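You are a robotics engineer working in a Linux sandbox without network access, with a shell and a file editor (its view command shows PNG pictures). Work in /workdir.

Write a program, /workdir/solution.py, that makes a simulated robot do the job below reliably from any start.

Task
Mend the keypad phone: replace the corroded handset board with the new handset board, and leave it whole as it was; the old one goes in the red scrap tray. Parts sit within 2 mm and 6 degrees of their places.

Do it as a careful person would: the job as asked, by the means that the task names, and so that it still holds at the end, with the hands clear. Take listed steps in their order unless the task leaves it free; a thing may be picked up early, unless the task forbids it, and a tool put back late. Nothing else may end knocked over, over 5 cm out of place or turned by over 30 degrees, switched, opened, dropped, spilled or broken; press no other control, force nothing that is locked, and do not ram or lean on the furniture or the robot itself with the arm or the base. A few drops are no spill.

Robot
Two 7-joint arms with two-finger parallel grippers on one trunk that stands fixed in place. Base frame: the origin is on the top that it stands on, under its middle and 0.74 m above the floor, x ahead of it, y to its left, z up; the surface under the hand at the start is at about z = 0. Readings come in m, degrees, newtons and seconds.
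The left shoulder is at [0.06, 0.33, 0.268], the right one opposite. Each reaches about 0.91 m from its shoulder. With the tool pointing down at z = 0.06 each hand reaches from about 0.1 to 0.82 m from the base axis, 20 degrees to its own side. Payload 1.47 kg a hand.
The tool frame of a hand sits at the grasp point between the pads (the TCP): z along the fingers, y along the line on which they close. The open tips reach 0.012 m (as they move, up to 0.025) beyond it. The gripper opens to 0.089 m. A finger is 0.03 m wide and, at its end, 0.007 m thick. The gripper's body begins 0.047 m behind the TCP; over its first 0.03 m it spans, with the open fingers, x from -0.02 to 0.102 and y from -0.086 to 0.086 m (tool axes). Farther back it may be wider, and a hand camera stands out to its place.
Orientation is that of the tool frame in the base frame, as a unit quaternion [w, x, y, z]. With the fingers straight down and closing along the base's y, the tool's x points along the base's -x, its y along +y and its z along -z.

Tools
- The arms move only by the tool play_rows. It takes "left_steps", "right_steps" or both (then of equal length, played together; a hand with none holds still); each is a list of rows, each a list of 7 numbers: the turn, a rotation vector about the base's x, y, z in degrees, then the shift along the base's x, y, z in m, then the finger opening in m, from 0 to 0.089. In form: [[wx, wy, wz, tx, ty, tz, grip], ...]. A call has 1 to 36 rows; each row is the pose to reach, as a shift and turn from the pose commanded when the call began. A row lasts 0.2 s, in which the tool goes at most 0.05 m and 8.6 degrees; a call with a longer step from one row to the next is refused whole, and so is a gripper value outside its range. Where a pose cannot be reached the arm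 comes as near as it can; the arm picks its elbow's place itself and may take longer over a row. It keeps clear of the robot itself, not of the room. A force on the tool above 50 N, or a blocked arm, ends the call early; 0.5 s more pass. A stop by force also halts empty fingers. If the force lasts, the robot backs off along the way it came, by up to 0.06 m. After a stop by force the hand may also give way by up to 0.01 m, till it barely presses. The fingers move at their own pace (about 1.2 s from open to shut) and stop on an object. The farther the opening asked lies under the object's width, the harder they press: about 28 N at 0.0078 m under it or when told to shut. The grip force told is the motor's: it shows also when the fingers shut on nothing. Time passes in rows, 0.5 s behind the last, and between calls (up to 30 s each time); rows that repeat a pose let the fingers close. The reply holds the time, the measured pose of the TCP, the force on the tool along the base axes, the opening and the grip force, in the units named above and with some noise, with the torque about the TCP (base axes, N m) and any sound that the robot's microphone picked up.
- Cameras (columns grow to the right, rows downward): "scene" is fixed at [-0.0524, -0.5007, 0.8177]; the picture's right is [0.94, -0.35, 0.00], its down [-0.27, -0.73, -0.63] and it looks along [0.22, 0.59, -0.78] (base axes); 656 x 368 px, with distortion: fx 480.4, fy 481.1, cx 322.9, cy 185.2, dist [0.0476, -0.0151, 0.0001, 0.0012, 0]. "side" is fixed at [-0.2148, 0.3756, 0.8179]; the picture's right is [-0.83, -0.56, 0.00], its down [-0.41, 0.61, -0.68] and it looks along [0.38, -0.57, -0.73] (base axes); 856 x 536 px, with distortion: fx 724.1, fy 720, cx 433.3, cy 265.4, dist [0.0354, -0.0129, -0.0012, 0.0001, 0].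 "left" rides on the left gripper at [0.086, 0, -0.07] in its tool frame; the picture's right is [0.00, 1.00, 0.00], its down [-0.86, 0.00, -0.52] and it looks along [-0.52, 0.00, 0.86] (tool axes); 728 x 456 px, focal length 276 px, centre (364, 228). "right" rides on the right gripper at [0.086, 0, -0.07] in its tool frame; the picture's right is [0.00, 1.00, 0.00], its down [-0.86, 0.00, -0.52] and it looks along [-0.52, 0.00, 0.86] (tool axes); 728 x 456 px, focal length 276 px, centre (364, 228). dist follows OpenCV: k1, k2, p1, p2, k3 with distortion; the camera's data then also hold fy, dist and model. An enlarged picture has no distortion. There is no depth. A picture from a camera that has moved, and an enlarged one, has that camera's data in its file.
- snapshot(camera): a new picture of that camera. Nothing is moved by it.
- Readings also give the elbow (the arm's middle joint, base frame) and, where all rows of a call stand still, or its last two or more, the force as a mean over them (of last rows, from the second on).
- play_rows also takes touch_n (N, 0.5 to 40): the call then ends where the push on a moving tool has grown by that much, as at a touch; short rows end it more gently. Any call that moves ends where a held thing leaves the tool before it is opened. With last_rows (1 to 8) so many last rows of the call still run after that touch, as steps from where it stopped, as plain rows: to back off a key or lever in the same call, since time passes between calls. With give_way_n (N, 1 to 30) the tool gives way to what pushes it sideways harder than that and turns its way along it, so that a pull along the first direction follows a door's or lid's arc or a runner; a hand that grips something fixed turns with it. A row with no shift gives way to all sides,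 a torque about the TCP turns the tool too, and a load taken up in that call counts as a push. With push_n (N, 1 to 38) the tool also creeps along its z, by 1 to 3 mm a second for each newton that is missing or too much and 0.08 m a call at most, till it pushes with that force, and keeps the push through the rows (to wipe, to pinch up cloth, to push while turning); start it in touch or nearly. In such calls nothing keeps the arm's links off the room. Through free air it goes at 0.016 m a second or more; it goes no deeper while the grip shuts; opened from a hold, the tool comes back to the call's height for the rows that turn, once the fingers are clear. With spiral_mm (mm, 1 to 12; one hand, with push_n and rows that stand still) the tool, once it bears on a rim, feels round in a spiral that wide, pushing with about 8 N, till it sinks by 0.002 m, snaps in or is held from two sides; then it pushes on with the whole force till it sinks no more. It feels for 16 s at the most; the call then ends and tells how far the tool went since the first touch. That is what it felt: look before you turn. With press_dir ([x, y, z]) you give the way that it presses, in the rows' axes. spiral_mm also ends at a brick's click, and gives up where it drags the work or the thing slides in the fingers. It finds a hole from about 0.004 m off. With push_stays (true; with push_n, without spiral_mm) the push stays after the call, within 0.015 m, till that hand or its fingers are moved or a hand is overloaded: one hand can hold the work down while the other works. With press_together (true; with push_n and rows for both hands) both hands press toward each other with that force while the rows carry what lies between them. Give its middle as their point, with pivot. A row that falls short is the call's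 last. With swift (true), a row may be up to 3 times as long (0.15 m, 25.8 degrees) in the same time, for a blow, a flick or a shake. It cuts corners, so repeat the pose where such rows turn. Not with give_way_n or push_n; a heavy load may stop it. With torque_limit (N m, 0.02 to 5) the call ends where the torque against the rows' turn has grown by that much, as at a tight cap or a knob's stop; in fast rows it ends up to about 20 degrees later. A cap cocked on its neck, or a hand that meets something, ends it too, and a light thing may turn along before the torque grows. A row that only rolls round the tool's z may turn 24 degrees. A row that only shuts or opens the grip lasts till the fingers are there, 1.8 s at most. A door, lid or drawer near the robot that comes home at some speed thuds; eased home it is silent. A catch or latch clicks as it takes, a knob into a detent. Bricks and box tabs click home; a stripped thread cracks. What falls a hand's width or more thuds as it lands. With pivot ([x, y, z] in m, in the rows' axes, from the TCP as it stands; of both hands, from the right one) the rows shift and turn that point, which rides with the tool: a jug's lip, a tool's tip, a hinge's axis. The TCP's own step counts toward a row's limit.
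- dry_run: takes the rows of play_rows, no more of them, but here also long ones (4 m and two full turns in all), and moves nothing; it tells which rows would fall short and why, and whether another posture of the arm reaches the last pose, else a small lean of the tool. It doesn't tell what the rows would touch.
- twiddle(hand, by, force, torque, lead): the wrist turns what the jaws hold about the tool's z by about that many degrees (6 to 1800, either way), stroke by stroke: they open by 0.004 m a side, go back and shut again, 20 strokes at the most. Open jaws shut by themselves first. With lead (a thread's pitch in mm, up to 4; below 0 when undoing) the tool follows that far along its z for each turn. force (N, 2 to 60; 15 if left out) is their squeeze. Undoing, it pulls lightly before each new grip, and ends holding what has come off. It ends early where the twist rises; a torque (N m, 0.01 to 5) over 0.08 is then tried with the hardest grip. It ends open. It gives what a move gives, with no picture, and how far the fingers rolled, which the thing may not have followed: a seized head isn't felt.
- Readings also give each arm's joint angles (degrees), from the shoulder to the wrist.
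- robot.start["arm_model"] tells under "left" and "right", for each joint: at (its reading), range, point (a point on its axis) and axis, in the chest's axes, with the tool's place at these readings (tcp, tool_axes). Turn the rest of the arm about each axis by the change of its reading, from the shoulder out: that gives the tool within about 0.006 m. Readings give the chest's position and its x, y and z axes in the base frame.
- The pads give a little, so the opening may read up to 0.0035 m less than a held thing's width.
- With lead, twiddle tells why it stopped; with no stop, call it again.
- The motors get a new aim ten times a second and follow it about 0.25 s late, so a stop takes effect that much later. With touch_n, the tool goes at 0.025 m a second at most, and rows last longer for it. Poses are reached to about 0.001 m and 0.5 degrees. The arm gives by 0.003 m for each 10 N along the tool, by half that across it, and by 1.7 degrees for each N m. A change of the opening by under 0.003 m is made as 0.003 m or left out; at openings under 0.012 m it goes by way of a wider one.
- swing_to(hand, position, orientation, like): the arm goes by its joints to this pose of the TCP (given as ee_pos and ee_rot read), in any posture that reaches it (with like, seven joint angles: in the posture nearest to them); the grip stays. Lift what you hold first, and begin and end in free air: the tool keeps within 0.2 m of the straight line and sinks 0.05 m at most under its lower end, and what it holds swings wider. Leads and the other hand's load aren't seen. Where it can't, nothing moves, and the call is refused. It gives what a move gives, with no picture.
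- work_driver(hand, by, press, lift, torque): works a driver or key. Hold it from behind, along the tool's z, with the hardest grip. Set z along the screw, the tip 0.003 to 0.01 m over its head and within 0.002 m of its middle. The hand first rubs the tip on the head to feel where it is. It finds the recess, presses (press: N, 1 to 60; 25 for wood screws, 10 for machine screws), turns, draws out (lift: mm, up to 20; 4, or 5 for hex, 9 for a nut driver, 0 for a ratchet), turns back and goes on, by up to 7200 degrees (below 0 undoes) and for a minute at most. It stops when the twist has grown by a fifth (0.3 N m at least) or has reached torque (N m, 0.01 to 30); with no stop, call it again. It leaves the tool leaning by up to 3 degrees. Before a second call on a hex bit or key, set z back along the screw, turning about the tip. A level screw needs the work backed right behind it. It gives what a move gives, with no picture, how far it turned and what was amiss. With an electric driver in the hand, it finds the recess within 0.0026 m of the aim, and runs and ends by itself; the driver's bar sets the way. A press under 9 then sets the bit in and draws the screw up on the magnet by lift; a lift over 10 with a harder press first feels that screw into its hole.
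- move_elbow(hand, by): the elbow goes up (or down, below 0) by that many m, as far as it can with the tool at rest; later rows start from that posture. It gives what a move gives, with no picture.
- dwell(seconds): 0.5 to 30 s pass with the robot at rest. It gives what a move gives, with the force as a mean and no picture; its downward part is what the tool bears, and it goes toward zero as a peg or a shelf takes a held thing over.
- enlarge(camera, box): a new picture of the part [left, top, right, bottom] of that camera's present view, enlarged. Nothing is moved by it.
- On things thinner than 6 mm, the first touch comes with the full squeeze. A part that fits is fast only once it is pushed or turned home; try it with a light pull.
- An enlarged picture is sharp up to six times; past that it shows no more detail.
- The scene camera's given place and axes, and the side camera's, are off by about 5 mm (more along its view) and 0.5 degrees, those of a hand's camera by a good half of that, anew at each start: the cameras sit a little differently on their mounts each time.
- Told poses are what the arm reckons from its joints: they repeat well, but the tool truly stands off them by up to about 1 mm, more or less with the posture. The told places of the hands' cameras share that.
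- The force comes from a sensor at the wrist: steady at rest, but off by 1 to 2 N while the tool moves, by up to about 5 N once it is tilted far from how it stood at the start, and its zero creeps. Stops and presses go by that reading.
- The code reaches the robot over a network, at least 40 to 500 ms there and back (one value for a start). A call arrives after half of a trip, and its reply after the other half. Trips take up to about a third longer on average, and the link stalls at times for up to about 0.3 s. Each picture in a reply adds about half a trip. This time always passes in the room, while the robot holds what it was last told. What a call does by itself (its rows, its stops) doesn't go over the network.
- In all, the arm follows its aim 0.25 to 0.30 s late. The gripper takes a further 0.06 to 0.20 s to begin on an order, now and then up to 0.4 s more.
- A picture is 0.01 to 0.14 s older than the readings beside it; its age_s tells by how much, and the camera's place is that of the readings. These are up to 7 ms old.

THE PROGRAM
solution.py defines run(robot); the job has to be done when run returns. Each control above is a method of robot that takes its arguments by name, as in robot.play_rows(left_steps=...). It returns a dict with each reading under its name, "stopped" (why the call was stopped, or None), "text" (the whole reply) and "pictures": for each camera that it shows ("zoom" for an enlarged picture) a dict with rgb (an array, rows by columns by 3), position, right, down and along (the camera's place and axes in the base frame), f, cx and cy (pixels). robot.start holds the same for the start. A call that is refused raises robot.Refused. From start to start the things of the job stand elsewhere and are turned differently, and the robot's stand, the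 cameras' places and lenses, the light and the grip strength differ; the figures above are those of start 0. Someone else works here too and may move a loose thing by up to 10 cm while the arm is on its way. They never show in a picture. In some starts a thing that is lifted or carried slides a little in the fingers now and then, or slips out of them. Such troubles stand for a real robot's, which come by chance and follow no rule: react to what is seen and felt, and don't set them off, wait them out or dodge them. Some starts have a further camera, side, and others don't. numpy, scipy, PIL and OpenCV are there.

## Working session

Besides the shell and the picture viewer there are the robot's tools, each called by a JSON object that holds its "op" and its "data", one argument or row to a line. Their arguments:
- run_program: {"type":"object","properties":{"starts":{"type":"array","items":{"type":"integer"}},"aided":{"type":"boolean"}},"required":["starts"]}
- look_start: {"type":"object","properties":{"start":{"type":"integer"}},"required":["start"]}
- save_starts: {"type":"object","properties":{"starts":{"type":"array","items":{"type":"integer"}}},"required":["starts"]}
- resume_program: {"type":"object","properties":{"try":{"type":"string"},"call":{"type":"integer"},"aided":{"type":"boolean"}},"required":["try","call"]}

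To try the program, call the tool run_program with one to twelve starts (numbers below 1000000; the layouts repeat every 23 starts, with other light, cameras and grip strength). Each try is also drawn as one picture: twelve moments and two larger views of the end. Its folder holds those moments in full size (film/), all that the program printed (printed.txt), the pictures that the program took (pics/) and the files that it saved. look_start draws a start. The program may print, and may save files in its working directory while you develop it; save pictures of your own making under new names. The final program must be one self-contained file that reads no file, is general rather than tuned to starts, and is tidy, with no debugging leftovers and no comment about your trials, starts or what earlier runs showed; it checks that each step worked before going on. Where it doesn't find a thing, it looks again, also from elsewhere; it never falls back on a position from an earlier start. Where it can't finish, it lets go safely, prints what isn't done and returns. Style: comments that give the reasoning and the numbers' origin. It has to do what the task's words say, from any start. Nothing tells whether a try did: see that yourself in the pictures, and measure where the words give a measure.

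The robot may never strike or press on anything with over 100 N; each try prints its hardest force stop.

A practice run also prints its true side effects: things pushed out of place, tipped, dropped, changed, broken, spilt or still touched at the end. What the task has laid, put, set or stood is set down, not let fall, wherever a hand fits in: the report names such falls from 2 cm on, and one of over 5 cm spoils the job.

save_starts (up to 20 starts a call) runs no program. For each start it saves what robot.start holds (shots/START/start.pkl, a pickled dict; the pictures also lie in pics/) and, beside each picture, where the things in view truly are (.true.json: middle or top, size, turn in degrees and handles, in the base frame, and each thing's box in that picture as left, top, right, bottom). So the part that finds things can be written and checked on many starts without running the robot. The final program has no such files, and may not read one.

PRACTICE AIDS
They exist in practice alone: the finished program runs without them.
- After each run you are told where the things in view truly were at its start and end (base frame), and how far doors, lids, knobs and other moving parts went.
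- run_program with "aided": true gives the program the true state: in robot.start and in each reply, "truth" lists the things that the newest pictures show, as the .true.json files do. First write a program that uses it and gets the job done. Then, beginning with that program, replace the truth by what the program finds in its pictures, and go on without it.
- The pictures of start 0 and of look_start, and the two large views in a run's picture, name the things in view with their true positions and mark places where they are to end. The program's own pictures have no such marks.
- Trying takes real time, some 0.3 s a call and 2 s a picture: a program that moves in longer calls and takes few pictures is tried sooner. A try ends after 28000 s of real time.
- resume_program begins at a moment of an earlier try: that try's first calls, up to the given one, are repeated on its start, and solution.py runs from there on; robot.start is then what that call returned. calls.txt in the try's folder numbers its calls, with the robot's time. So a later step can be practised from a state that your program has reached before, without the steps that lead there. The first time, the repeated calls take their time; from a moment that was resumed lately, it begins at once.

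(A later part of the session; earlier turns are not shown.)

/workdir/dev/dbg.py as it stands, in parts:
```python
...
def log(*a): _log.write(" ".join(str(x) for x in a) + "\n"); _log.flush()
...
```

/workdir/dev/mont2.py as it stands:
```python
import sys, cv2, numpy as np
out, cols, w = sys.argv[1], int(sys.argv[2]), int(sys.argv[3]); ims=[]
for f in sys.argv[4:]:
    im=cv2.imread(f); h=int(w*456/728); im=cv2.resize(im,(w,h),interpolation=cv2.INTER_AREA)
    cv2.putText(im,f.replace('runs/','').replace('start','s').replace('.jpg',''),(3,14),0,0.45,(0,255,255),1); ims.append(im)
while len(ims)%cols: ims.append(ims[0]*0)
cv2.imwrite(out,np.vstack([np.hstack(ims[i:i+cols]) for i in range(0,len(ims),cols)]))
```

{"op": "run_program", "data": {
  "starts": [14,15,16,17,18,19,20,21,22,23,24,25]
}}

```text
start 14: the program ran to its end; ended at 651 s after 329 calls; force stops 0; side effects: none; picture: runs/028_start14/film.png
truly, at the start (base frame, m): new handset board middle [0.116, -0.129, 0.015], turned -89.0 degrees; keypad middle [0.163, 0.0, 0.031], turned -90.0 degrees; small display middle [0.211, 0.0, 0.029], turned -90.0 degrees; front cover middle [0.19, 0.0, 0.029], turned -90.0 degrees; scrap top [0.31, -0.042, 0.006], turned -86.0 degrees; leaflet middle [0.483, 0.1, 0.133], turned -92.0 degrees; red scrap tray middle [0.31, -0.042, 0.015], turned -86.0 degrees; cream cover rest middle [0.185, 0.185, 0.008], turned -90.0 degrees; purple board rest middle [0.117, -0.167, 0.008], turned -89.0 degrees; washer middle [0.247, -0.447, 0.015], turned -90.0 degrees
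truly, at the end (base frame, m): new handset board middle [0.19, 0.0, 0.027], turned -90.0 degrees; keypad middle [0.163, 0.0, 0.031], turned -90.0 degrees; small display middle [0.212, 0.0, 0.029], turned -90.0 degrees; receiver capsule middle [0.239, 0.0, 0.029], turned -90.0 degrees; front cover middle [0.19, 0.0, 0.029], turned -90.0 degrees; corroded handset board middle [0.31, -0.042, 0.007], turned -177.0 degrees; scrap top [0.31, -0.042, 0.006], turned -86.0 degrees; washer middle [0.247, -0.492, 0.015], turned -90.0 degrees; thumb nut middle [0.247, -0.56, 0.014], turned -90.0 degrees; washer middle [0.247, -0.447, 0.015], turned -90.0 degrees; cleaned circuit board middle [0.185, -0.545, 0.015], turned -90.0 degrees; brown return box right front ear middle [0.271, 0.631, 0.002], turned to -0.0 degrees (shut 90.0, open 0.0); leaflet middle [0.469, -0.74, 0.133], turned -90.0 degrees; clamp jaw middle [0.18, -0.451, 0.015], turned -90.0 degrees; grey clamp rest middle [0.185, -0.515, 0.008], turned -90.0 degrees; mended orange phone middle [0.15, 0.465, 0.008], turned -90.0 degrees
truly, parts that move: brown return box right front ear turns from 90 (shut) to 0 (open) degrees: -0 at the start, -0 to -0 on the way, -0 at the end; brown return box inner wall turns from 90 (shut) to 0 (open) degrees: -0 at the start, -0 to -0 on the way, -0 at the end; brown return box front wall turns from 90 (shut) to 0 (open) degrees: -0 at the start, -0 to -0 on the way, -0 at the end; brown return box right side turns from 90 (shut) to 0 (open) degrees: 0 at the start, 0 to 0 on the way, 0 at the end; brown return box wall top turns from 90 (shut) to 0 (open) degrees: -0 at the start, -0 to -0 on the way, -0 at the end
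Trying again: the front cover slipped out of the fingers.
Trying again: the front cover slipped out of the fingers.
Trying again: the new board slipped out of the fingers.

start 15: the program ran to its end; ended at 487 s after 284 calls; force stops 0; side effects: none; picture: runs/028_start15/film.png
truly, at the start (base frame, m): new handset board middle [0.08, -0.133, 0.015], turned -95.0 degrees; keypad middle [0.163, 0.0, 0.031], turned -90.0 degrees; small display middle [0.211, 0.0, 0.029], turned -90.0 degrees; front cover middle [0.19, 0.0, 0.029], turned -90.0 degrees; scrap top [0.266, -0.225, 0.006], turned -97.0 degrees; leaflet middle [0.489, 0.012, 0.133], turned -96.0 degrees; cream cover rest middle [0.185, 0.185, 0.008], turned -90.0 degrees; leaflet middle [0.469, -0.74, 0.133], turned -90.0 degrees; clamp jaw middle [0.18, -0.451, 0.015], turned -90.0 degrees; red scrap tray middle [0.266, -0.225, 0.015], turned -97.0 degrees; grey clamp rest middle [0.185, -0.515, 0.008], turned -90.0 degrees
truly, at the end (base frame, m): new handset board middle [0.19, 0.0, 0.027], turned -90.0 degrees; keypad middle [0.163, 0.0, 0.031], turned -90.0 degrees; small display middle [0.211, 0.0, 0.029], turned -90.0 degrees; receiver capsule middle [0.239, 0.0, 0.029], turned -90.0 degrees; front cover middle [0.19, 0.0, 0.029], turned -90.0 degrees; corroded handset board middle [0.266, -0.226, 0.007], turned 173.0 degrees; scrap top [0.266, -0.225, 0.006], turned -97.0 degrees; washer middle [0.247, -0.492, 0.015], turned -90.0 degrees; thumb nut middle [0.247, -0.56, 0.014], turned -90.0 degrees; washer middle [0.247, -0.447, 0.015], turned -90.0 degrees; cleaned circuit board middle [0.185, -0.545, 0.015], turned -90.0 degrees; leaflet middle [0.469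, -0.74, 0.133], turned -90.0 degrees; clamp jaw middle [0.18, -0.451, 0.015], turned -90.0 degrees; grey clamp rest middle [0.185, -0.515, 0.008], turned -90.0 degrees; mended orange phone middle [0.15, 0.465, 0.008], turned -90.0 degrees; copper heat sink middle [0.12, -0.555, 0.012], turned -90.0 degrees

start 16: the program ran to its end; ended at 472 s after 272 calls; force stops 0; side effects: none; picture: runs/028_start16/film.png
truly, at the start (base frame, m): new handset board middle [0.056, -0.118, 0.015], turned -86.0 degrees; keypad middle [0.163, 0.0, 0.031], turned -90.0 degrees; small display middle [0.211, 0.0, 0.029], turned -90.0 degrees; front cover middle [0.19, 0.0, 0.029], turned -90.0 degrees; scrap top [0.24, -0.193, 0.006], turned -91.0 degrees; leaflet middle [0.462, -0.091, 0.133], turned -90.0 degrees; red scrap tray middle [0.24, -0.193, 0.015], turned -91.0 degrees; cream cover rest middle [0.185, 0.185, 0.008], turned -90.0 degrees; washer middle [0.247, -0.447, 0.015], turned -90.0 degrees; washer middle [0.247, -0.492, 0.015], turned -90.0 degrees; clamp jaw middle [0.18, -0.451, 0.015], turned -90.0 degrees
truly, at the end (base frame, m): new handset board middle [0.19, 0.0, 0.027], turned -90.0 degrees; keypad middle [0.163, 0.0, 0.031], turned -90.0 degrees; small display middle [0.212, 0.0, 0.029], turned -90.0 degrees; receiver capsule middle [0.24, 0.0, 0.029], turned -90.0 degrees; front cover middle [0.19, 0.0, 0.029], turned -90.0 degrees; corroded handset board middle [0.24, -0.194, 0.007], turned 179.0 degrees; scrap top [0.24, -0.193, 0.006], turned -91.0 degrees; washer middle [0.247, -0.492, 0.015], turned -90.0 degrees; thumb nut middle [0.247, -0.56, 0.014], turned -90.0 degrees; washer middle [0.247, -0.447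, 0.015], turned -90.0 degrees; cleaned circuit board middle [0.185, -0.545, 0.015], turned -90.0 degrees; leaflet middle [0.469, -0.74, 0.133], turned -90.0 degrees; clamp jaw middle [0.18, -0.451, 0.015], turned -90.0 degrees; grey clamp rest middle [0.185, -0.515, 0.008], turned -90.0 degrees; mended orange phone middle [0.15, 0.465, 0.008], turned -90.0 degrees; brown return box inner wall middle [0.15, 0.577, 0.002], turned to -0.0 degrees (shut 90.0, open 0.0)
truly, parts that move: brown return box inner wall turns from 90 (shut) to 0 (open) degrees: -0 at the start, -0 to -0 on the way, -0 at the end; brown return box front wall turns from 90 (shut) to 0 (open) degrees: -0 at the start, -0 to -0 on the way, -0 at the end; brown return box left front ear turns from 90 (shut) to 0 (open) degrees: -0 at the start, -0 to -0 on the way, -0 at the end

start 17: the program ran to its end; ended at 544 s after 312 calls; force stops 0; side effects: none; picture: runs/028_start17/film.png
truly, at the start (base frame, m): new handset board middle [0.111, -0.131, 0.015], turned -110.0 degrees; keypad middle [0.163, 0.0, 0.031], turned -90.0 degrees; small display middle [0.211, 0.0, 0.029], turned -90.0 degrees; front cover middle [0.19, 0.0, 0.029], turned -90.0 degrees; scrap top [0.268, -0.158, 0.006], turned -108.0 degrees; leaflet middle [0.467, 0.001, 0.133], turned -85.0 degrees; red scrap tray middle [0.268, -0.158, 0.015], turned -108.0 degrees; cream cover rest middle [0.185, 0.185, 0.008], turned -90.0 degrees; washer middle [0.247, -0.447, 0.015], turned -90.0 degrees; washer middle [0.247, -0.492, 0.015], turned -90.0 degrees; clamp jaw middle [0.18, -0.451, 0.015], turned -90.0 degrees; purple board rest middle [0.098, -0.167, 0.008], turned -110.0 degrees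; thumb nut middle [0.247, -0.56, 0.014], turned -90.0 degrees; grey clamp rest middle [0.185, -0.515, 0.008], turned -90.0 degrees
truly, at the end (base frame, m): new handset board middle [0.19, 0.0, 0.027], turned -90.0 degrees; keypad middle [0.163, 0.0, 0.031], turned -90.0 degrees; small display middle [0.212, 0.0, 0.029], turned -90.0 degrees; receiver capsule middle [0.24, 0.0, 0.029], turned -91.0 degrees; front cover middle [0.19, 0.0, 0.029], turned -90.0 degrees; corroded handset board middle [0.267, -0.158, 0.007], turned 162.0 degrees; scrap top [0.267, -0.157, 0.006], turned -108.0 degrees; washer middle [0.247, -0.492, 0.015], turned -90.0 degrees; thumb nut middle [0.247, -0.56, 0.014], turned -90.0 degrees; washer middle [0.247, -0.447, 0.015], turned -90.0 degrees; cleaned circuit board middle [0.185, -0.545, 0.015], turned -90.0 degrees; leaflet middle [0.469, -0.74, 0.133], turned -90.0 degrees; brown return box right front ear middle [0.271, 0.631, 0.002], turned to -0.0 degrees (shut 90.0, open 0.0); clamp jaw middle [0.18, -0.451, 0.015], turned -90.0 degrees; grey clamp rest middle [0.185, -0.515, 0.008], turned -90.0 degrees; mended orange phone middle [0.15, 0.465, 0.008], turned -90.0 degrees
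truly, parts that move: brown return box right front ear turns from 90 (shut) to 0 (open) degrees: -0 at the start, -0 to -0 on the way, -0 at the end; brown return box inner wall turns from 90 (shut) to 0 (open) degrees: -0 at the start, -0 to -0 on the way, -0 at the end; brown return box wall top turns from 90 (shut) to 0 (open) degrees: -0 at the start, -0 to -0 on the way, -0 at the end; brown return box front wall turns from 90 (shut) to 0 (open) degrees: -0 at the start, -0 to -0 on the way, -0 at the end; brown return box right side turns from 90 (shut) to 0 (open) degrees: 0 at the start, 0 to 0 on the way, 0 at the end

start 18: the program ran to its end; ended at 555 s after 277 calls; force stops 0; side effects: none; picture: runs/028_start18/film.png
truly, at the start (base frame, m): new handset board middle [0.064, -0.138, 0.015], turned -98.0 degrees; keypad middle [0.163, 0.0, 0.031], turned -90.0 degrees; small display middle [0.211, 0.0, 0.029], turned -90.0 degrees; front cover middle [0.19, 0.0, 0.029], turned -90.0 degrees; scrap top [0.261, -0.174, 0.006], turned -112.0 degrees; leaflet middle [0.466, 0.094, 0.133], turned -94.0 degrees; red scrap tray middle [0.261, -0.174, 0.015], turned -112.0 degrees; cream cover rest middle [0.185, 0.185, 0.008], turned -90.0 degrees; washer middle [0.247, -0.447, 0.015], turned -90.0 degrees; clamp jaw middle [0.18, -0.451, 0.015], turned -90.0 degrees; purple board rest middle [0.058, -0.176, 0.008], turned -98.0 degrees; washer middle [0.247, -0.492, 0.015], turned -90.0 degrees
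truly, at the end (base frame, m): new handset board middle [0.19, 0.0, 0.027], turned -90.0 degrees; keypad middle [0.163, 0.0, 0.031], turned -90.0 degrees; small display middle [0.212, 0.0, 0.029], turned -90.0 degrees; receiver capsule middle [0.239, 0.0, 0.029], turned -91.0 degrees; front cover middle [0.19, 0.0, 0.029], turned -90.0 degrees; corroded handset board middle [0.261, -0.174, 0.007], turned 158.0 degrees; scrap top [0.261, -0.174, 0.006], turned -112.0 degrees; washer middle [0.247, -0.492, 0.015], turned -90.0 degrees; thumb nut middle [0.247, -0.56, 0.014], turned -90.0 degrees; washer middle [0.247, -0.447, 0.015], turned -90.0 degrees; cleaned circuit board middle [0.185, -0.545, 0.015], turned -90.0 degrees; brown return box right front ear middle [0.271, 0.631, 0.002], turned to -0.0 degrees (shut 90.0, open 0.0); leaflet middle [0.469, -0.74, 0.133], turned -90.0 degrees; clamp jaw middle [0.18, -0.451, 0.015], turned -90.0 degrees; grey clamp rest middle [0.185, -0.515, 0.008], turned -90.0 degrees; mended orange phone middle [0.15, 0.465, 0.008], turned -90.0 degrees
truly, parts that move: brown return box right front ear turns from 90 (shut) to 0 (open) degrees: -0 at the start, -0 to -0 on the way, -0 at the end; brown return box inner wall turns from 90 (shut) to 0 (open) degrees: -0 at the start, -0 to -0 on the way, -0 at the end; brown return box wall top turns from 90 (shut) to 0 (open) degrees: -0 at the start, -0 to -0 on the way, -0 at the end; brown return box front wall turns from 90 (shut) to 0 (open) degrees: -0 at the start, -0 to -0 on the way, -0 at the end; brown return box right side turns from 90 (shut) to 0 (open) degrees: 0 at the start, 0 to 0 on the way, 0 at the end; brown return box left front ear turns from 90 (shut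) to 0 (open) degrees: -0 at the start, -0 to -0 on the way, -0 at the end

start 19: the program ran to its end; ended at 593 s after 279 calls; force stops 0; side effects: none; picture: runs/028_start19/film.png
truly, at the start (base frame, m): new handset board middle [0.106, -0.13, 0.015], turned -98.0 degrees; keypad middle [0.163, 0.0, 0.031], turned -90.0 degrees; small display middle [0.211, 0.0, 0.029], turned -90.0 degrees; front cover middle [0.19, 0.0, 0.029], turned -90.0 degrees; scrap top [0.275, -0.165, 0.006], turned -73.0 degrees; leaflet middle [0.46, 0.002, 0.133], turned -92.0 degrees; red scrap tray middle [0.275, -0.165, 0.015], turned -73.0 degrees; cream cover rest middle [0.185, 0.185, 0.008], turned -90.0 degrees; purple board rest middle [0.101, -0.168, 0.008], turned -98.0 degrees; washer middle [0.247, -0.447, 0.015], turned -90.0 degrees; clamp jaw middle [0.18, -0.451, 0.015], turned -90.0 degrees; washer middle [0.247, -0.492, 0.015], turned -90.0 degrees
truly, at the end (base frame, m): new handset board middle [0.19, 0.0, 0.027], turned -90.0 degrees; keypad middle [0.163, 0.0, 0.031], turned -90.0 degrees; small display middle [0.211, 0.0, 0.029], turned -90.0 degrees; receiver capsule middle [0.239, 0.0, 0.029], turned -90.0 degrees; front cover middle [0.19, 0.0, 0.029], turned -90.0 degrees; corroded handset board middle [0.275, -0.165, 0.007], turned -164.0 degrees; scrap top [0.275, -0.165, 0.006], turned -73.0 degrees; washer middle [0.247, -0.492, 0.015], turned -90.0 degrees; thumb nut middle [0.247, -0.56, 0.014], turned -90.0 degrees; washer middle [0.247, -0.447, 0.015], turned -90.0 degrees; cleaned circuit board middle [0.185, -0.545, 0.015], turned -90.0 degrees; leaflet middle [0.469, -0.74, 0.133], turned -90.0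 degrees; brown return box right front ear middle [0.271, 0.631, 0.002], turned to -0.0 degrees (shut 90.0, open 0.0); clamp jaw middle [0.18, -0.451, 0.015], turned -90.0 degrees; grey clamp rest middle [0.185, -0.515, 0.008], turned -90.0 degrees; mended orange phone middle [0.15, 0.465, 0.008], turned -90.0 degrees
truly, parts that move: brown return box right front ear turns from 90 (shut) to 0 (open) degrees: -0 at the start, -0 to -0 on the way, -0 at the end; brown return box inner wall turns from 90 (shut) to 0 (open) degrees: -0 at the start, -0 to -0 on the way, -0 at the end; brown return box wall top turns from 90 (shut) to 0 (open) degrees: -0 at the start, -0 to -0 on the way, -0 at the end; brown return box front wall turns from 90 (shut) to 0 (open) degrees: -0 at the start, -0 to -0 on the way, -0 at the end; brown return box right side turns from 90 (shut) to 0 (open) degrees: 0 at the start, 0 to 0 on the way, 0 at the end

start 20: the program ran to its end; ended at 844 s after 528 calls; force stops 0; side effects: none; picture: runs/028_start20/film.png
truly, at the start (base frame, m): new handset board middle [0.072, -0.141, 0.015], turned -94.0 degrees; keypad middle [0.163, 0.0, 0.031], turned -90.0 degrees; small display middle [0.211, 0.0, 0.029], turned -90.0 degrees; front cover middle [0.19, 0.0, 0.029], turned -90.0 degrees; scrap top [0.234, -0.153, 0.006], turned -78.0 degrees; leaflet middle [0.467, -0.009, 0.133], turned -86.0 degrees; cream cover rest middle [0.185, 0.185, 0.008], turned -90.0 degrees; red scrap tray middle [0.234, -0.153, 0.015], turned -78.0 degrees; washer middle [0.247, -0.447, 0.015], turned -90.0 degrees; washer middle [0.247, -0.492, 0.015], turned -90.0 degrees; clamp jaw middle [0.18, -0.451, 0.015],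 turned -90.0 degrees
truly, at the end (base frame, m): new handset board middle [0.19, 0.0, 0.027], turned -90.0 degrees; keypad middle [0.163, 0.0, 0.031], turned -90.0 degrees; small display middle [0.212, 0.0, 0.029], turned -90.0 degrees; receiver capsule middle [0.239, 0.001, 0.029], turned -89.0 degrees; front cover middle [0.19, 0.0, 0.029], turned -90.0 degrees; corroded handset board middle [0.234, -0.153, 0.007], turned -168.0 degrees; scrap top [0.234, -0.153, 0.006], turned -78.0 degrees; washer middle [0.247, -0.492, 0.015], turned -90.0 degrees; thumb nut middle [0.247, -0.56, 0.014], turned -90.0 degrees; washer middle [0.247, -0.447, 0.015], turned -90.0 degrees; cleaned circuit board middle [0.185, -0.545, 0.015], turned -90.0 degrees; leaflet middle [0.469, -0.74, 0.133], turned -90.0 degrees; brown return box right front ear middle [0.271, 0.631, 0.002], turned to -0.0 degrees (shut 90.0, open 0.0); clamp jaw middle [0.18, -0.451, 0.015], turned -90.0 degrees; grey clamp rest middle [0.185, -0.515, 0.008], turned -90.0 degrees; mended orange phone middle [0.15, 0.465, 0.008], turned -90.0 degrees
truly, parts that move: brown return box right front ear turns from 90 (shut) to 0 (open) degrees: -0 at the start, -0 to -0 on the way, -0 at the end; brown return box inner wall turns from 90 (shut) to 0 (open) degrees: -0 at the start, -0 to -0 on the way, -0 at the end; brown return box front wall turns from 90 (shut) to 0 (open) degrees: -0 at the start, -0 to -0 on the way, -0 at the end; brown return box left front ear turns from 90 (shut) to 0 (open) degrees: -0 at the start, -0 to -0 on the way, -0 at the end
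Trying again: the display does not go into its seat.
Trying again: the display does not go into its seat.
Trying again: the display does not go into its seat.
Trying again: the display does not go into its seat.
Trying again: the display does not go into its seat.
Trying again: the display does not go into its seat.

start 21: the program ran to its end; ended at 498 s after 282 calls; force stops 0; side effects: none; picture: runs/028_start21/film.png
truly, at the start (base frame, m): new handset board middle [0.047, -0.147, 0.015], turned -92.0 degrees; keypad middle [0.163, 0.0, 0.031], turned -90.0 degrees; small display middle [0.211, 0.0, 0.029], turned -90.0 degrees; front cover middle [0.19, 0.0, 0.029], turned -90.0 degrees; scrap top [0.25, -0.231, 0.006], turned -124.0 degrees; leaflet middle [0.472, 0.074, 0.133], turned -95.0 degrees; red scrap tray middle [0.25, -0.231, 0.015], turned -124.0 degrees; cream cover rest middle [0.185, 0.185, 0.008], turned -90.0 degrees; washer middle [0.247, -0.447, 0.015], turned -90.0 degrees; washer middle [0.247, -0.492, 0.015], turned -90.0 degrees; clamp jaw middle [0.18, -0.451, 0.015], turned -90.0 degrees
truly, at the end (base frame, m): new handset board middle [0.19, 0.0, 0.027], turned -90.0 degrees; keypad middle [0.163, 0.0, 0.031], turned -90.0 degrees; small display middle [0.212, 0.0, 0.029], turned -90.0 degrees; receiver capsule middle [0.24, 0.0, 0.029], turned -90.0 degrees; front cover middle [0.19, 0.0, 0.029], turned -90.0 degrees; corroded handset board middle [0.25, -0.231, 0.007], turned 146.0 degrees; scrap top [0.25, -0.231, 0.006], turned -124.0 degrees; washer middle [0.247, -0.492, 0.015], turned -90.0 degrees; thumb nut middle [0.247, -0.56, 0.014], turned -90.0 degrees; washer middle [0.247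, -0.447, 0.015], turned -90.0 degrees; cleaned circuit board middle [0.185, -0.545, 0.015], turned -90.0 degrees; leaflet middle [0.469, -0.74, 0.133], turned -90.0 degrees; brown return box right front ear middle [0.271, 0.631, 0.002], turned to -0.0 degrees (shut 90.0, open 0.0); clamp jaw middle [0.18, -0.451, 0.015], turned -90.0 degrees; grey clamp rest middle [0.185, -0.515, 0.008], turned -90.0 degrees; mended orange phone middle [0.15, 0.465, 0.008], turned -90.0 degrees
truly, parts that move: brown return box right front ear turns from 90 (shut) to 0 (open) degrees: -0 at the start, -0 to -0 on the way, -0 at the end; brown return box inner wall turns from 90 (shut) to 0 (open) degrees: -0 at the start, -0 to -0 on the way, -0 at the end; brown return box wall top turns from 90 (shut) to 0 (open) degrees: -0 at the start, -0 to -0 on the way, -0 at the end; brown return box front wall turns from 90 (shut) to 0 (open) degrees: -0 at the start, -0 to -0 on the way, -0 at the end; brown return box right side turns from 90 (shut) to 0 (open) degrees: 0 at the start, 0 to 0 on the way, 0 at the end; brown return box left front ear turns from 90 (shut) to 0 (open) degrees: -0 at the start, -0 to -0 on the way, -0 at the end

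start 22: the program ran to its end; ended at 689 s after 423 calls; force stops 0; side effects: none; picture: runs/028_start22/film.png
truly, at the start (base frame, m): new handset board middle [0.079, -0.123, 0.015], turned -93.0 degrees; keypad middle [0.163, 0.0, 0.031], turned -90.0 degrees; small display middle [0.211, 0.0, 0.029], turned -90.0 degrees; front cover middle [0.19, 0.0, 0.029], turned -90.0 degrees; scrap top [0.27, -0.142, 0.006], turned -78.0 degrees; leaflet middle [0.493, 0.037, 0.133], turned -101.0 degrees; red scrap tray middle [0.27, -0.142, 0.015], turned -78.0 degrees; cream cover rest middle [0.185, 0.185, 0.008], turned -90.0 degrees
truly, at the end (base frame, m): new handset board middle [0.19, 0.0, 0.027], turned -90.0 degrees; keypad middle [0.163, 0.0, 0.031], turned -90.0 degrees; small display middle [0.212, 0.0, 0.029], turned -90.0 degrees; receiver capsule middle [0.239, 0.0, 0.029], turned -90.0 degrees; front cover middle [0.19, 0.0, 0.029], turned -90.0 degrees; corroded handset board middle [0.269, -0.142, 0.007], turned -169.0 degrees; scrap top [0.269, -0.142, 0.006], turned -78.0 degrees; washer middle [0.247, -0.492, 0.015], turned -90.0 degrees; thumb nut middle [0.247, -0.56, 0.014], turned -90.0 degrees; washer middle [0.247, -0.447, 0.015], turned -90.0 degrees; cleaned circuit board middle [0.185, -0.545, 0.015], turned -90.0 degrees; leaflet middle [0.469, -0.74, 0.133], turned -90.0 degrees; clamp jaw middle [0.18, -0.451, 0.015], turned -90.0 degrees; grey clamp rest middle [0.185, -0.515, 0.008], turned -90.0 degrees; mended orange phone middle [0.15, 0.465, 0.008], turned -90.0 degrees; brown return box inner wall middle [0.15, 0.577, 0.002], turned to -0.0 degrees (shut 90.0, open 0.0)
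truly, parts that move: brown return box inner wall turns from 90 (shut) to 0 (open) degrees: -0 at the start, -0 to -0 on the way, -0 at the end
Trying another grip: the fingers do not get down round the keypad.
Trying another grip: the fingers do not get down round the keypad.
Trying another grip: the fingers do not get down round the keypad.
Trying another grip: the jaws shut to 24.4 mm, not on the keypad.
Trying another grip: the fingers do not get down round the keypad.
Trying again: the receiver capsule slipped out of the fingers.
Trying another grip: something is in the right hand's way.
Trying another grip: the fingers do not get down round the receiver capsule.
Trying another grip: the fingers do not get down round the receiver capsule.
Trying another grip: something is in the right hand's way.
Trying another grip: something is in the right hand's way.

start 23: the program ran to its end; ended at 436 s after 261 calls; force stops 0; side effects: none; picture: runs/028_start23/film.png
truly, at the start (base frame, m): new handset board middle [0.108, -0.139, 0.015], turned -98.0 degrees; keypad middle [0.163, 0.0, 0.031], turned -90.0 degrees; small display middle [0.211, 0.0, 0.029], turned -90.0 degrees; front cover middle [0.19, 0.0, 0.029], turned -90.0 degrees; scrap top [0.27, -0.207, 0.006], turned -84.0 degrees; leaflet middle [0.486, 0.122, 0.133], turned -89.0 degrees; red scrap tray middle [0.27, -0.207, 0.015], turned -84.0 degrees; cream cover rest middle [0.185, 0.185, 0.008], turned -90.0 degrees; thumb nut middle [0.247, -0.56, 0.014], turned -90.0 degrees; clamp jaw middle [0.18, -0.451, 0.015], turned -90.0 degrees; leaflet middle [0.469, -0.74, 0.133], turned -90.0 degrees; grey clamp rest middle [0.185, -0.515, 0.008], turned -90.0 degrees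; cleaned circuit board middle [0.185, -0.545, 0.015], turned -90.0 degrees
truly, at the end (base frame, m): new handset board middle [0.19, 0.0, 0.027], turned -90.0 degrees; keypad middle [0.164, 0.0, 0.031], turned -90.0 degrees; small display middle [0.212, 0.0, 0.029], turned -90.0 degrees; receiver capsule middle [0.24, 0.0, 0.029], turned -89.0 degrees; front cover middle [0.19, 0.0, 0.029], turned -90.0 degrees; corroded handset board middle [0.269, -0.207, 0.007], turned -174.0 degrees; scrap top [0.269, -0.207, 0.006], turned -84.0 degrees; washer middle [0.247, -0.492, 0.015], turned -90.0 degrees; thumb nut middle [0.247, -0.56, 0.014], turned -90.0 degrees; washer middle [0.247, -0.447, 0.015], turned -90.0 degrees; cleaned circuit board middle [0.185, -0.545, 0.015], turned -90.0 degrees; brown return box right front ear middle [0.271, 0.631, 0.002], turned to -0.0 degrees (shut 90.0, open 0.0); leaflet middle [0.469, -0.74, 0.133], turned -90.0 degrees; clamp jaw middle [0.18, -0.451, 0.015], turned -90.0 degrees; grey clamp rest middle [0.185, -0.515, 0.008], turned -90.0 degrees; mended orange phone middle [0.15, 0.465, 0.008], turned -90.0 degrees
truly, parts that move: brown return box right front ear turns from 90 (shut) to 0 (open) degrees: -0 at the start, -0 to -0 on the way, -0 at the end; brown return box inner wall turns from 90 (shut) to 0 (open) degrees: -0 at the start, -0 to -0 on the way, -0 at the end; brown return box wall top turns from 90 (shut) to 0 (open) degrees: -0 at the start, -0 to -0 on the way, -0 at the end; brown return box front wall turns from 90 (shut) to 0 (open) degrees: -0 at the start, -0 to -0 on the way, -0 at the end; brown return box right side turns from 90 (shut) to 0 (open) degrees: 0 at the start, 0 to 0 on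 the way, 0 at the end

start 24: the program ran to its end; ended at 503 s after 285 calls; force stops 0; side effects: none; picture: runs/028_start24/film.png
truly, at the start (base frame, m): new handset board middle [0.102, -0.14, 0.015], turned -89.0 degrees; keypad middle [0.163, 0.0, 0.031], turned -90.0 degrees; small display middle [0.211, 0.0, 0.029], turned -90.0 degrees; front cover middle [0.19, 0.0, 0.029], turned -90.0 degrees; scrap top [0.267, -0.162, 0.006], turned -110.0 degrees; leaflet middle [0.476, -0.034, 0.133], turned -97.0 degrees; red scrap tray middle [0.267, -0.162, 0.015], turned -110.0 degrees; clamp jaw middle [0.18, -0.451, 0.015], turned -90.0 degrees; cream cover rest middle [0.185, 0.185, 0.008], turned -90.0 degrees; grey clamp rest middle [0.185, -0.515, 0.008], turned -90.0 degrees; leaflet middle [0.469, -0.74, 0.133], turned -90.0 degrees; cleaned circuit board middle [0.185, -0.545, 0.015], turned -90.0 degrees
truly, at the end (base frame, m): new handset board middle [0.19, 0.0, 0.027], turned -90.0 degrees; keypad middle [0.163, 0.0, 0.031], turned -90.0 degrees; small display middle [0.212, 0.0, 0.029], turned -90.0 degrees; receiver capsule middle [0.24, 0.0, 0.029], turned -90.0 degrees; front cover middle [0.19, 0.0, 0.029], turned -90.0 degrees; corroded handset board middle [0.267, -0.163, 0.007], turned 160.0 degrees; scrap top [0.267, -0.163, 0.006], turned -110.0 degrees; washer middle [0.247, -0.492, 0.015], turned -90.0 degrees; thumb nut middle [0.247, -0.56, 0.014], turned -90.0 degrees; washer middle [0.247, -0.447, 0.015], turned -90.0 degrees; cleaned circuit board middle [0.185, -0.545, 0.015], turned -90.0 degrees; leaflet middle [0.469, -0.74, 0.133], turned -90.0 degrees; brown return box right front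 ear middle [0.271, 0.631, 0.002], turned to -0.0 degrees (shut 90.0, open 0.0); clamp jaw middle [0.18, -0.451, 0.015], turned -90.0 degrees; grey clamp rest middle [0.185, -0.515, 0.008], turned -90.0 degrees; mended orange phone middle [0.15, 0.465, 0.008], turned -90.0 degrees
truly, parts that move: brown return box right front ear turns from 90 (shut) to 0 (open) degrees: -0 at the start, -0 to -0 on the way, -0 at the end; brown return box inner wall turns from 90 (shut) to 0 (open) degrees: -0 at the start, -0 to -0 on the way, -0 at the end; brown return box wall top turns from 90 (shut) to 0 (open) degrees: -0 at the start, -0 to -0 on the way, -0 at the end; brown return box front wall turns from 90 (shut) to 0 (open) degrees: -0 at the start, -0 to -0 on the way, -0 at the end; brown return box right side turns from 90 (shut) to 0 (open) degrees: 0 at the start, 0 to 0 on the way, 0 at the end

start 25: the program ran to its end; ended at 626 s after 374 calls; force stops 0; side effects: none; picture: runs/028_start25/film.png
truly, at the start (base frame, m): new handset board middle [0.055, -0.126, 0.015], turned -69.0 degrees; keypad middle [0.163, 0.0, 0.031], turned -90.0 degrees; small display middle [0.211, 0.0, 0.029], turned -90.0 degrees; front cover middle [0.19, 0.0, 0.029], turned -90.0 degrees; scrap top [0.273, -0.203, 0.006], turned -111.0 degrees; leaflet middle [0.501, -0.071, 0.133], turned -93.0 degrees; red scrap tray middle [0.273, -0.203, 0.015], turned -111.0 degrees; cream cover rest middle [0.185, 0.185, 0.008], turned -90.0 degrees; washer middle [0.247, -0.447, 0.015], turned -90.0 degrees; washer middle [0.247, -0.492, 0.015], turned -90.0 degrees; clamp jaw middle [0.18, -0.451, 0.015], turned -90.0 degrees
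truly, at the end (base frame, m): new handset board middle [0.192, 0.0, 0.028], turned -90.0 degrees; keypad middle [0.162, 0.179, 0.01], turned -90.0 degrees; small display middle [0.25, 0.182, 0.009], turned -90.0 degrees; front cover middle [0.217, 0.238, 0.01], turned -90.0 degrees; corroded handset board middle [0.272, -0.204, 0.007], turned 159.0 degrees; scrap top [0.273, -0.203, 0.006], turned -111.0 degrees; washer middle [0.247, -0.492, 0.015], turned -90.0 degrees; thumb nut middle [0.247, -0.56, 0.014], turned -90.0 degrees; washer middle [0.247, -0.447, 0.015], turned -90.0 degrees; cleaned circuit board middle [0.185, -0.545, 0.015], turned -90.0 degrees; brown return box right front ear middle [0.271, 0.631, 0.002], turned to -0.0 degrees (shut 90.0, open 0.0); leaflet middle [0.469, -0.74, 0.133], turned -90.0 degrees; clamp jaw middle [0.18, -0.451, 0.015], turned -90.0 degrees; grey clamp rest middle [0.185, -0.515, 0.008], turned -90.0 degrees; mended orange phone middle [0.15, 0.465, 0.008], turned -90.0 degrees; brown return box inner wall middle [0.15, 0.577, 0.002], turned to -0.0 degrees (shut 90.0, open 0.0)
truly, parts that move: brown return box right front ear turns from 90 (shut) to 0 (open) degrees: -0 at the start, -0 to -0 on the way, -0 at the end; brown return box inner wall turns from 90 (shut) to 0 (open) degrees: -0 at the start, -0 to -0 on the way, -0 at the end; brown return box front wall turns from 90 (shut) to 0 (open) degrees: -0 at the start, -0 to -0 on the way, -0 at the end; brown return box left front ear turns from 90 (shut) to 0 (open) degrees: -0 at the start, -0 to -0 on the way, -0 at the end
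Trying again: the new board does not go into its seat.
Trying again: the new board does not go into its seat.
Trying again: the new board does not go into its seat.
Stopped: several tries did not do it. Not done: fit the new board; put back the receiver capsule; put back the display; put back the keypad; click the front cover on.
```

```bash
cd /workdir; cat > dev/cl.sh <<'E'
#!/bin/bash
# cl.sh run from-pattern lines : compact log
f=/workdir/runs/$1/log.txt; n=$(grep -n -E "$2" $f | sed -n "${4:-1}p" | cut -d: -f1)
tail -n +$n $f | grep -v "> settle\|> release\|> let_go\|> bring_over\|> lower" | awk '/^ *#/ && !/stopped in/ {last=$0; next} /^ *#/ {print; last=""; next} {if (last!="" && ENVIRON["ALL"]) print last; last=""; print}' | sed -e 's/^ *//' -e 's/stopped in row \([0-9]*\) ([a-z ]*): the force on the tool changed.*/T\1/' -e 's/receiver //' -e 's/^look v/v/' -e 's/^misfit/m/' -e 's/Trying another grip: //' -e 's/\([0-9]\.[0-9]\)[0-9]/\1/g' | head -${3:-40} | cut -c1-${W:-120} | paste -sd' ' | sed -e 's/ \(v[0-9]\{3\}\|>\|#\|PRINT\)/\n\1/g'
E
chmod +x dev/cl.sh; dev/cl.sh 028_start25 "> find corroded" 3; dev/cl.sh 028_start25 "> clasp new board" 75
```

```text
> find corroded board  m 2.5 0.4
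v116 corroded board (188.9 0.2 26.0|0.1 -0.3 -0.0) q 0.9 4
> clasp new board (55.2 -125.7 14.2|21.5 0.0 0.0) G(t0 c11 p12 w42)  m 0.3 0.0
v149 new board (54.9 -125.6 14.1|21.5 -0.0 -0.1) q 0.9 4 m 0.3 0.0 m 0.3 0.3
v153 new board (54.9 -125.5 42.3|21.5 0.1 -0.3) q 0.9 4 grip (1.3 -0.2 23.3|0.0 11.9 0.6)
> seat (191.3 0.1 25.7|-0.0 -0.2 0.2)  m 0.2 -0.1
v155 new board (191.7 0.2 43.1|0.1 -0.1 -0.0) q 0.9 4 grip (1.3 -0.2 23.3|0.0 11.9 0.6) m 0.3 -0.0
v159 new board (191.2 0.4 31.6|-0.0 -0.1 0.3) q 0.8 4 grip (1.3 -0.2 23.3|0.0 11.9 0.6) m 0.4 -0.0
#160 t309 l (193.1 -0.6 51.9|-0.0 11.7 0.9) F [0.5, -0.1, 0.7] w42.0 27.0 T8 m 0.6 2.7 m 0.3 0.0
v162 new board (191.4 0.0 33.9|-0.0 -0.4 0.2) q 0.9 4 grip (1.4 -0.2 23.3|0.0 12.1 0.6) m 0.3 0.0
v164 new board (191.6 0.4 31.7|-0.0 -0.4 0.3) q 0.8 4 grip (1.4 -0.2 23.3|0.0 12.1 0.6) m 0.3 0.2
#165 t315 l (192.9 -0.3 52.0|-0.0 12.1 0.5) F [0.4, -0.4, 0.5] w42.0 27.1 T8 m 0.2 3.1 m 0.4 0.0
v167 new board (191.4 -0.1 34.6|-0.0 -0.1 -0.0) q 0.9 4 grip (1.4 -0.2 23.3|0.0 12.2 0.6) m 0.3 -0.2
v169 new board (191.2 0.1 31.6|0.0 -0.1 0.3) q 0.9 4 grip (1.5 -0.2 23.4|0.0 12.2 0.6) m 0.2 -0.0
#170 t321 l (192.8 -0.5 51.9|0.1 12.0 1.0) F [0.7, -0.2, 1.0] w42.0 26.8 T7 m 0.2 2.7 m 0.3 -0.0
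v172 new board (191.2 -0.0 33.8|0.0 -0.3 0.3) q 0.9 4 grip (1.5 -0.2 23.4|0.0 12.4 0.6) m 0.5 -0.0
v177 new board (191.3 0.4 31.7|-0.1 -0.1 0.2) q 0.9 4 grip (1.6 -0.2 23.4|0.0 12.4 0.6) m 0.3 -0.0
#178 t333 l (192.7 -0.4 51.9|-0.1 12.2 0.7) F [0.6, -0.4, 0.5] w42.0 27.2 T7 m 0.4 2.7 m 0.5 -0.0
v180 new board (191.7 0.1 34.4|-0.0 -0.3 0.1) q 0.8 4 grip (1.6 -0.2 23.4|0.0 12.6 0.7)
PRINT Trying again: the new board does not go into its seat.
#181 t338 l (193.3 -0.5 51.8|-0.1 12.2 0.9) F [0.3, -0.3, 0.7] w42.0 27.4 T13
> find new board  m 0.1 0.0
v185 new board (191.8 -0.1 27.3|-0.1 -1.3 -0.1) q 0.9 4 m 0.6 2.7 m 0.6 2.7 m 0.0 1.3
> clasp new board (191.8 -0.1 27.3|-0.1 0.0 0.0) G(t0 c11 p12 w42)  m 0.1 1.3
v188 new board (191.9 -0.2 27.3|-0.1 -1.3 -0.1) q 0.9 4 m 0.1 1.3 m 0.4 1.3
v192 new board (191.6 0.1 42.1|-0.1 -1.3 -0.1) q 0.8 4 grip (1.3 -0.1 23.4|0.1 12.9 0.3)
> seat (191.3 0.1 25.7|-0.0 -0.2 0.2)  m 0.3 -0.0
v194 new board (191.5 -0.3 42.4|0.2 0.1 0.3) q 0.9 4 grip (1.3 -0.1 23.4|0.1 12.9 0.2) m 0.6 0.1
v198 new board (191.1 0.5 32.1|0.2 -0.2 0.5) q 0.9 4 grip (1.3 -0.1 23.4|0.1 12.9 0.3) m 0.7 0.5 m 0.3 0.1
v201 new board (191.4 0.6 31.3|-0.0 -0.3 0.0) q 0.8 4 grip (1.4 -0.1 23.4|0.1 12.9 0.2) m 0.6 -0.2
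#202 t369 l (193.2 -0.2 51.6|-0.0 12.6 0.3) F [0.8, 0.0, 0.6] w42.0 27.1 T8
```

```bash
cd /workdir; grep -A3 "> find \(corroded\|new board\|display\|front\|keypad\)" runs/028_start20/log.txt | grep "look v" | head -14 | cut -c10-90; ALL=1 dev/cl.sh 028_start20 "> clasp display" 45 2
```

```text
v018 front cover (189.80 -0.70 24.76|0.07 -0.21 0.17) q 0.98 4
v039 front cover (217.23 237.56 5.56|0.38 -0.22 -0.17) q 0.87 2
v043 keypad (163.39 -0.75 25.93|0.11 -0.19 -0.27) q 0.9 4
v062 keypad (161.45 178.74 5.43|0.20 -0.40 -0.43) q 0.9 4
v066 display (211.04 -0.60 25.48|0.08 -0.24 -0.08) q 1.0 4
v084 display (249.62 180.09 5.02|0.01 -0.27 -0.14) q 1.0 3
v123 corroded board (190.41 -0.36 26.52|-0.09 -0.44 -0.19) q 0.97 4
v146 corroded board (235.23 -153.44 6.73|-78.31 -0.39 -0.02) q 0.97 4
v150 new board (73.38 -140.68 14.77|-3.91 -0.35 -0.06) q 0.97 4
v168 new board (191.13 -0.91 27.87|-0.66 -0.27 -3.35) q 0.97 4
v186 new board (190.86 0.12 26.48|0.25 -0.23 -0.10) q 0.91 4
v219 display (249.65 180.13 5.08|-0.02 -0.28 -0.02) q 1.0 2
v258 display (211.94 -0.17 26.52|1.00 -1.99 -0.12) q 1.0 4
v303 display (212.14 -0.37 26.31|0.65 -1.96 -0.09) q 1.0 4
> clasp display (249.6 180.1 5.0|-0.0 0.0 0.0) G(t0 c10 p7 w36) 
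#223 t397 r (247.8 180.5 31.7|0.4 7.0 0.0) F [-0.2, -0.4, 0.5] w39.3 0.1 T13 m 0.3 0.1
v224 display (250.0 180.1 5.1|-0.0 -0.2 -0.0) q 1.0 4 m 0.3 0.1
#227 t403 r (247.7 181.0 66.3|0.3 7.0 0.0) F [0.0, -0.2, -0.3] w36.0 26.6  m 0.4 0.4
v228 display (249.6 180.6 39.7|0.1 -0.2 -0.0) q 1.0 4 grip (-1.4 -0.0 26.5|0.2 7.2 0.0)
> seat (211.4 -0.0 25.4|0.4 -0.2 -0.0) 
#229 t407 r (209.5 -0.6 66.3|0.8 7.0 -0.0) F [0.1, -0.2, -0.1] w36.0 27.5  m 0.4 -0.3
v230 display (211.2 -0.9 39.4|0.6 -0.2 -0.0) q 1.0 4 grip (-1.4 -0.0 26.5|0.2 7.2 0.0)
#234 t414 r (209.7 -0.1 58.0|0.9 6.6 0.0) F [0.2, -0.4, 0.1] w36.0 27.2  m 0.4 -0.2
v235 display (211.8 -0.0 31.2|0.7 -0.5 0.0) q 1.0 4 grip (-1.4 -0.0 26.5|0.2 7.2 0.0) m 0.4 -0.1
#236 t417 r (210.0 0.1 53.9|0.4 7.1 -0.2) F [0.2, -0.4, 0.4] w36.0 26.8 T9 m 0.1 2.0
#237 t418 r (210.1 -0.1 59.8|0.4 7.1 -0.2) F [0.4, -0.1, 0.0] w36.0 27.6  m 0.5 -0.2
v238 display (211.3 -0.6 32.9|0.2 -0.2 -0.2) q 1.0 4 grip (-1.4 -0.0 26.5|0.2 7.2 0.0)
#241 t424 r (210.2 -0.2 58.0|0.4 7.1 0.3) F [0.3, -0.2, -0.4] w36.0 27.7  m 0.4 -0.2
v242 display (212.0 -0.3 31.1|0.2 -0.1 0.3) q 1.0 4 grip (-1.4 -0.0 26.5|0.2 7.2 0.0) m 0.7 -0.1
#244 t427 r (209.7 0.1 58.0|0.5 6.7 0.0) F [0.0, -0.1, 0.0] w36.0 27.1  m 0.4 -0.1
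v245 display (211.4 -0.2 31.3|0.4 -0.4 -0.0) q 1.0 4 grip (-1.4 -0.0 26.5|0.2 7.2 0.0) m 0.2 -0.0
#246 t430 r (209.6 0.2 53.7|0.5 6.7 0.0) F [0.2, -0.2, 0.1] w36.0 27.4 T10 m 0.3 1.8
#247 t431 r (209.4 0.0 59.6|0.5 6.7 0.0) F [0.1, -0.2, -0.2] w36.0 27.3  m 0.5 -0.3
v248 display (211.6 -0.1 32.7|0.4 -0.4 -0.0) q 1.0 4 grip (-1.4 -0.0 26.5|0.2 7.2 0.0)
#249 t433 r (209.6 0.0 58.6|0.5 7.2 -0.3) F [-0.1, -0.1, -0.1] w36.0 27.0  m 0.5 -0.3
v250 display (211.4 -0.4 31.6|0.4 -0.0 -0.3) q 1.0 4 grip (-1.4 -0.0 26.5|0.2 7.2 0.0)
```

```bash
cd /workdir; grep -A3 "> find \(display\|receiver\|keypad\)" runs/028_start20/log.txt | grep "look v" | tail -16 | cut -c10-90; grep -B1 -A1 "stopped in" runs/028_start20/log.txt | grep -A2 "> lower (2\(09\|10\)" | grep -v "lower\|^--" | sed -e 's/^ *//' -e 's/stopped.*//' | paste - - | cut -c1-130 | tail -22;  python3 dev/mont2.py /tmp/m.png 2 728 runs/028_start20/v258.jpg runs/028_start20/v245.jpg runs/028_start20/v186.jpg runs/028_start20/v066.jpg
```

```text
v088 receiver capsule (238.69 -1.00 26.07|0.11 -0.47 -0.07) q 0.98 4
v109 receiver capsule (206.34 183.73 5.22|0.26 0.14 -0.23) q 0.98 4
v191 receiver capsule (206.42 184.02 5.27|0.18 0.02 -0.20) q 0.96 4
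v217 receiver capsule (238.71 -0.98 26.13|-0.18 -0.24 -0.06) q 1.0 4
v219 display (249.65 180.13 5.08|-0.02 -0.28 -0.02) q 1.0 2
v258 display (211.94 -0.17 26.52|1.00 -1.99 -0.12) q 1.0 4
v303 display (212.14 -0.37 26.31|0.65 -1.96 -0.09) q 1.0 4
v348 display (212.11 -0.15 26.46|0.42 -1.97 -0.10) q 1.0 4
v382 display (211.29 0.06 26.42|0.61 -1.94 -0.07) q 1.0 4
v422 display (212.07 -0.26 26.35|0.48 -1.99 -0.03) q 1.0 4
v460 display (210.52 -0.50 25.71|-0.28 -0.23 -0.09) q 1.0 4
v462 keypad (161.30 178.72 5.30|0.16 -0.39 -0.24) q 0.9 4
v478 keypad (163.51 -0.45 26.08|0.15 -0.23 -0.26) q 0.9 4
v482 receiver capsule (239.04 -0.01 26.09|0.53 -0.19 -0.13) q 1.0 4
v484 display (210.52 -0.76 25.94|-0.26 -0.21 -0.07) q 1.0 4
v486 keypad (163.55 -0.42 26.06|0.15 -0.27 -0.33) q 0.9 4
#246 t430 r (209.60 0.20 53.70|0.58 6.77 0.03) F [0.2, -0.2, 0.1] w36.0 27.4 	misfit 0.35 1.81
#251 t435 r (209.80 0.20 54.00|0.55 7.23 -0.31) F [0.0, -0.1, 0.4] w36.0 26.7 	misfit 0.24 2.17
#254 t440 r (209.90 0.40 53.80|0.58 6.88 0.03) F [0.1, -0.2, 0.4] w36.0 26.8 	> release 
#272 t466 r (210.10 0.30 53.30|0.57 8.72 -0.07) F [0.1, -0.1, 1.1] w36.0 27.2 	misfit 0.38 2.02
#278 t474 r (210.40 0.10 53.30|0.58 8.72 0.04) F [0.2, -0.1, 0.8] w36.0 27.7 	misfit 0.23 2.04
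#296 t502 r (210.10 -0.10 53.40|0.57 8.60 -0.07) F [0.5, -0.6, 0.3] w36.0 27.2 	misfit 0.19 2.08
#299 t506 r (210.60 0.00 53.20|0.57 8.60 -0.07) F [0.4, -0.5, 0.1] w36.0 27.1 	> release 
#322 t541 r (210.20 0.00 52.90|0.33 8.60 -0.21) F [0.4, -0.4, 0.3] w36.0 22.9 	misfit 0.55 1.79
#328 t549 r (211.00 0.70 53.30|0.32 9.06 -0.32) F [0.0, -0.4, 0.4] w36.0 23.2 	misfit 0.72 2.28
#334 t557 r (210.60 0.50 53.20|0.68 8.83 -0.06) F [0.1, -0.4, 0.5] w36.0 23.6 	misfit 0.51 2.08
#341 t566 r (211.00 0.50 53.30|0.57 8.60 -0.07) F [-0.3, -0.6, 0.4] w36.0 23.9 	misfit 0.61 2.20
#344 t571 r (210.60 0.20 53.00|0.57 8.60 -0.07) F [-0.1, -0.3, 0.4] w36.0 23.3 	> release 
#351 t583 r (210.20 0.00 52.10|0.23 7.00 0.01) F [0.0, -0.6, 1.1] w39.3 0.0 	misfit 0.23 0.69
#398 t647 r (210.60 0.60 53.80|0.56 6.42 -0.20) F [-0.3, -0.3, 1.5] w36.0 27.5 	misfit 0.55 1.97
#403 t652 r (210.80 0.40 54.00|0.58 6.88 0.15) F [0.2, -0.7, 0.5] w36.0 26.9 	misfit 0.48 2.25
#410 t662 r (210.90 0.60 53.60|0.45 6.65 -0.09) F [0.0, -0.6, 0.6] w36.0 27.5 	misfit 0.69 1.73
#415 t668 r (210.70 0.10 53.80|0.57 6.65 -0.08) F [-0.2, -0.3, 0.8] w36.0 27.4 	misfit 0.16 1.93
#418 t673 r (210.70 0.00 53.80|0.45 6.65 -0.09) F [-0.3, -0.6, 1.1] w36.0 27.5 	> release 
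#436 t699 r (211.40 0.90 53.30|-0.14 8.37 -0.36) F [-0.3, -0.6, 1.1] w36.0 27.0 	misfit 1.01 2.12
#441 t705 r (210.70 1.10 53.10|-0.14 8.49 -0.36) F [-0.1, -0.6, 0.4] w36.0 26.9 	misfit 1.03 1.91
#448 t715 r (210.90 0.40 53.20|-0.02 8.38 -0.23) F [-0.1, -0.7, 0.6] w36.0 27.1 	misfit 0.35 2.05
#453 t721 r (210.60 0.30 53.10|-0.04 8.60 -0.58) F [-0.1, -1.0, 0.6] w36.0 27.1 	misfit 0.33 1.98
```

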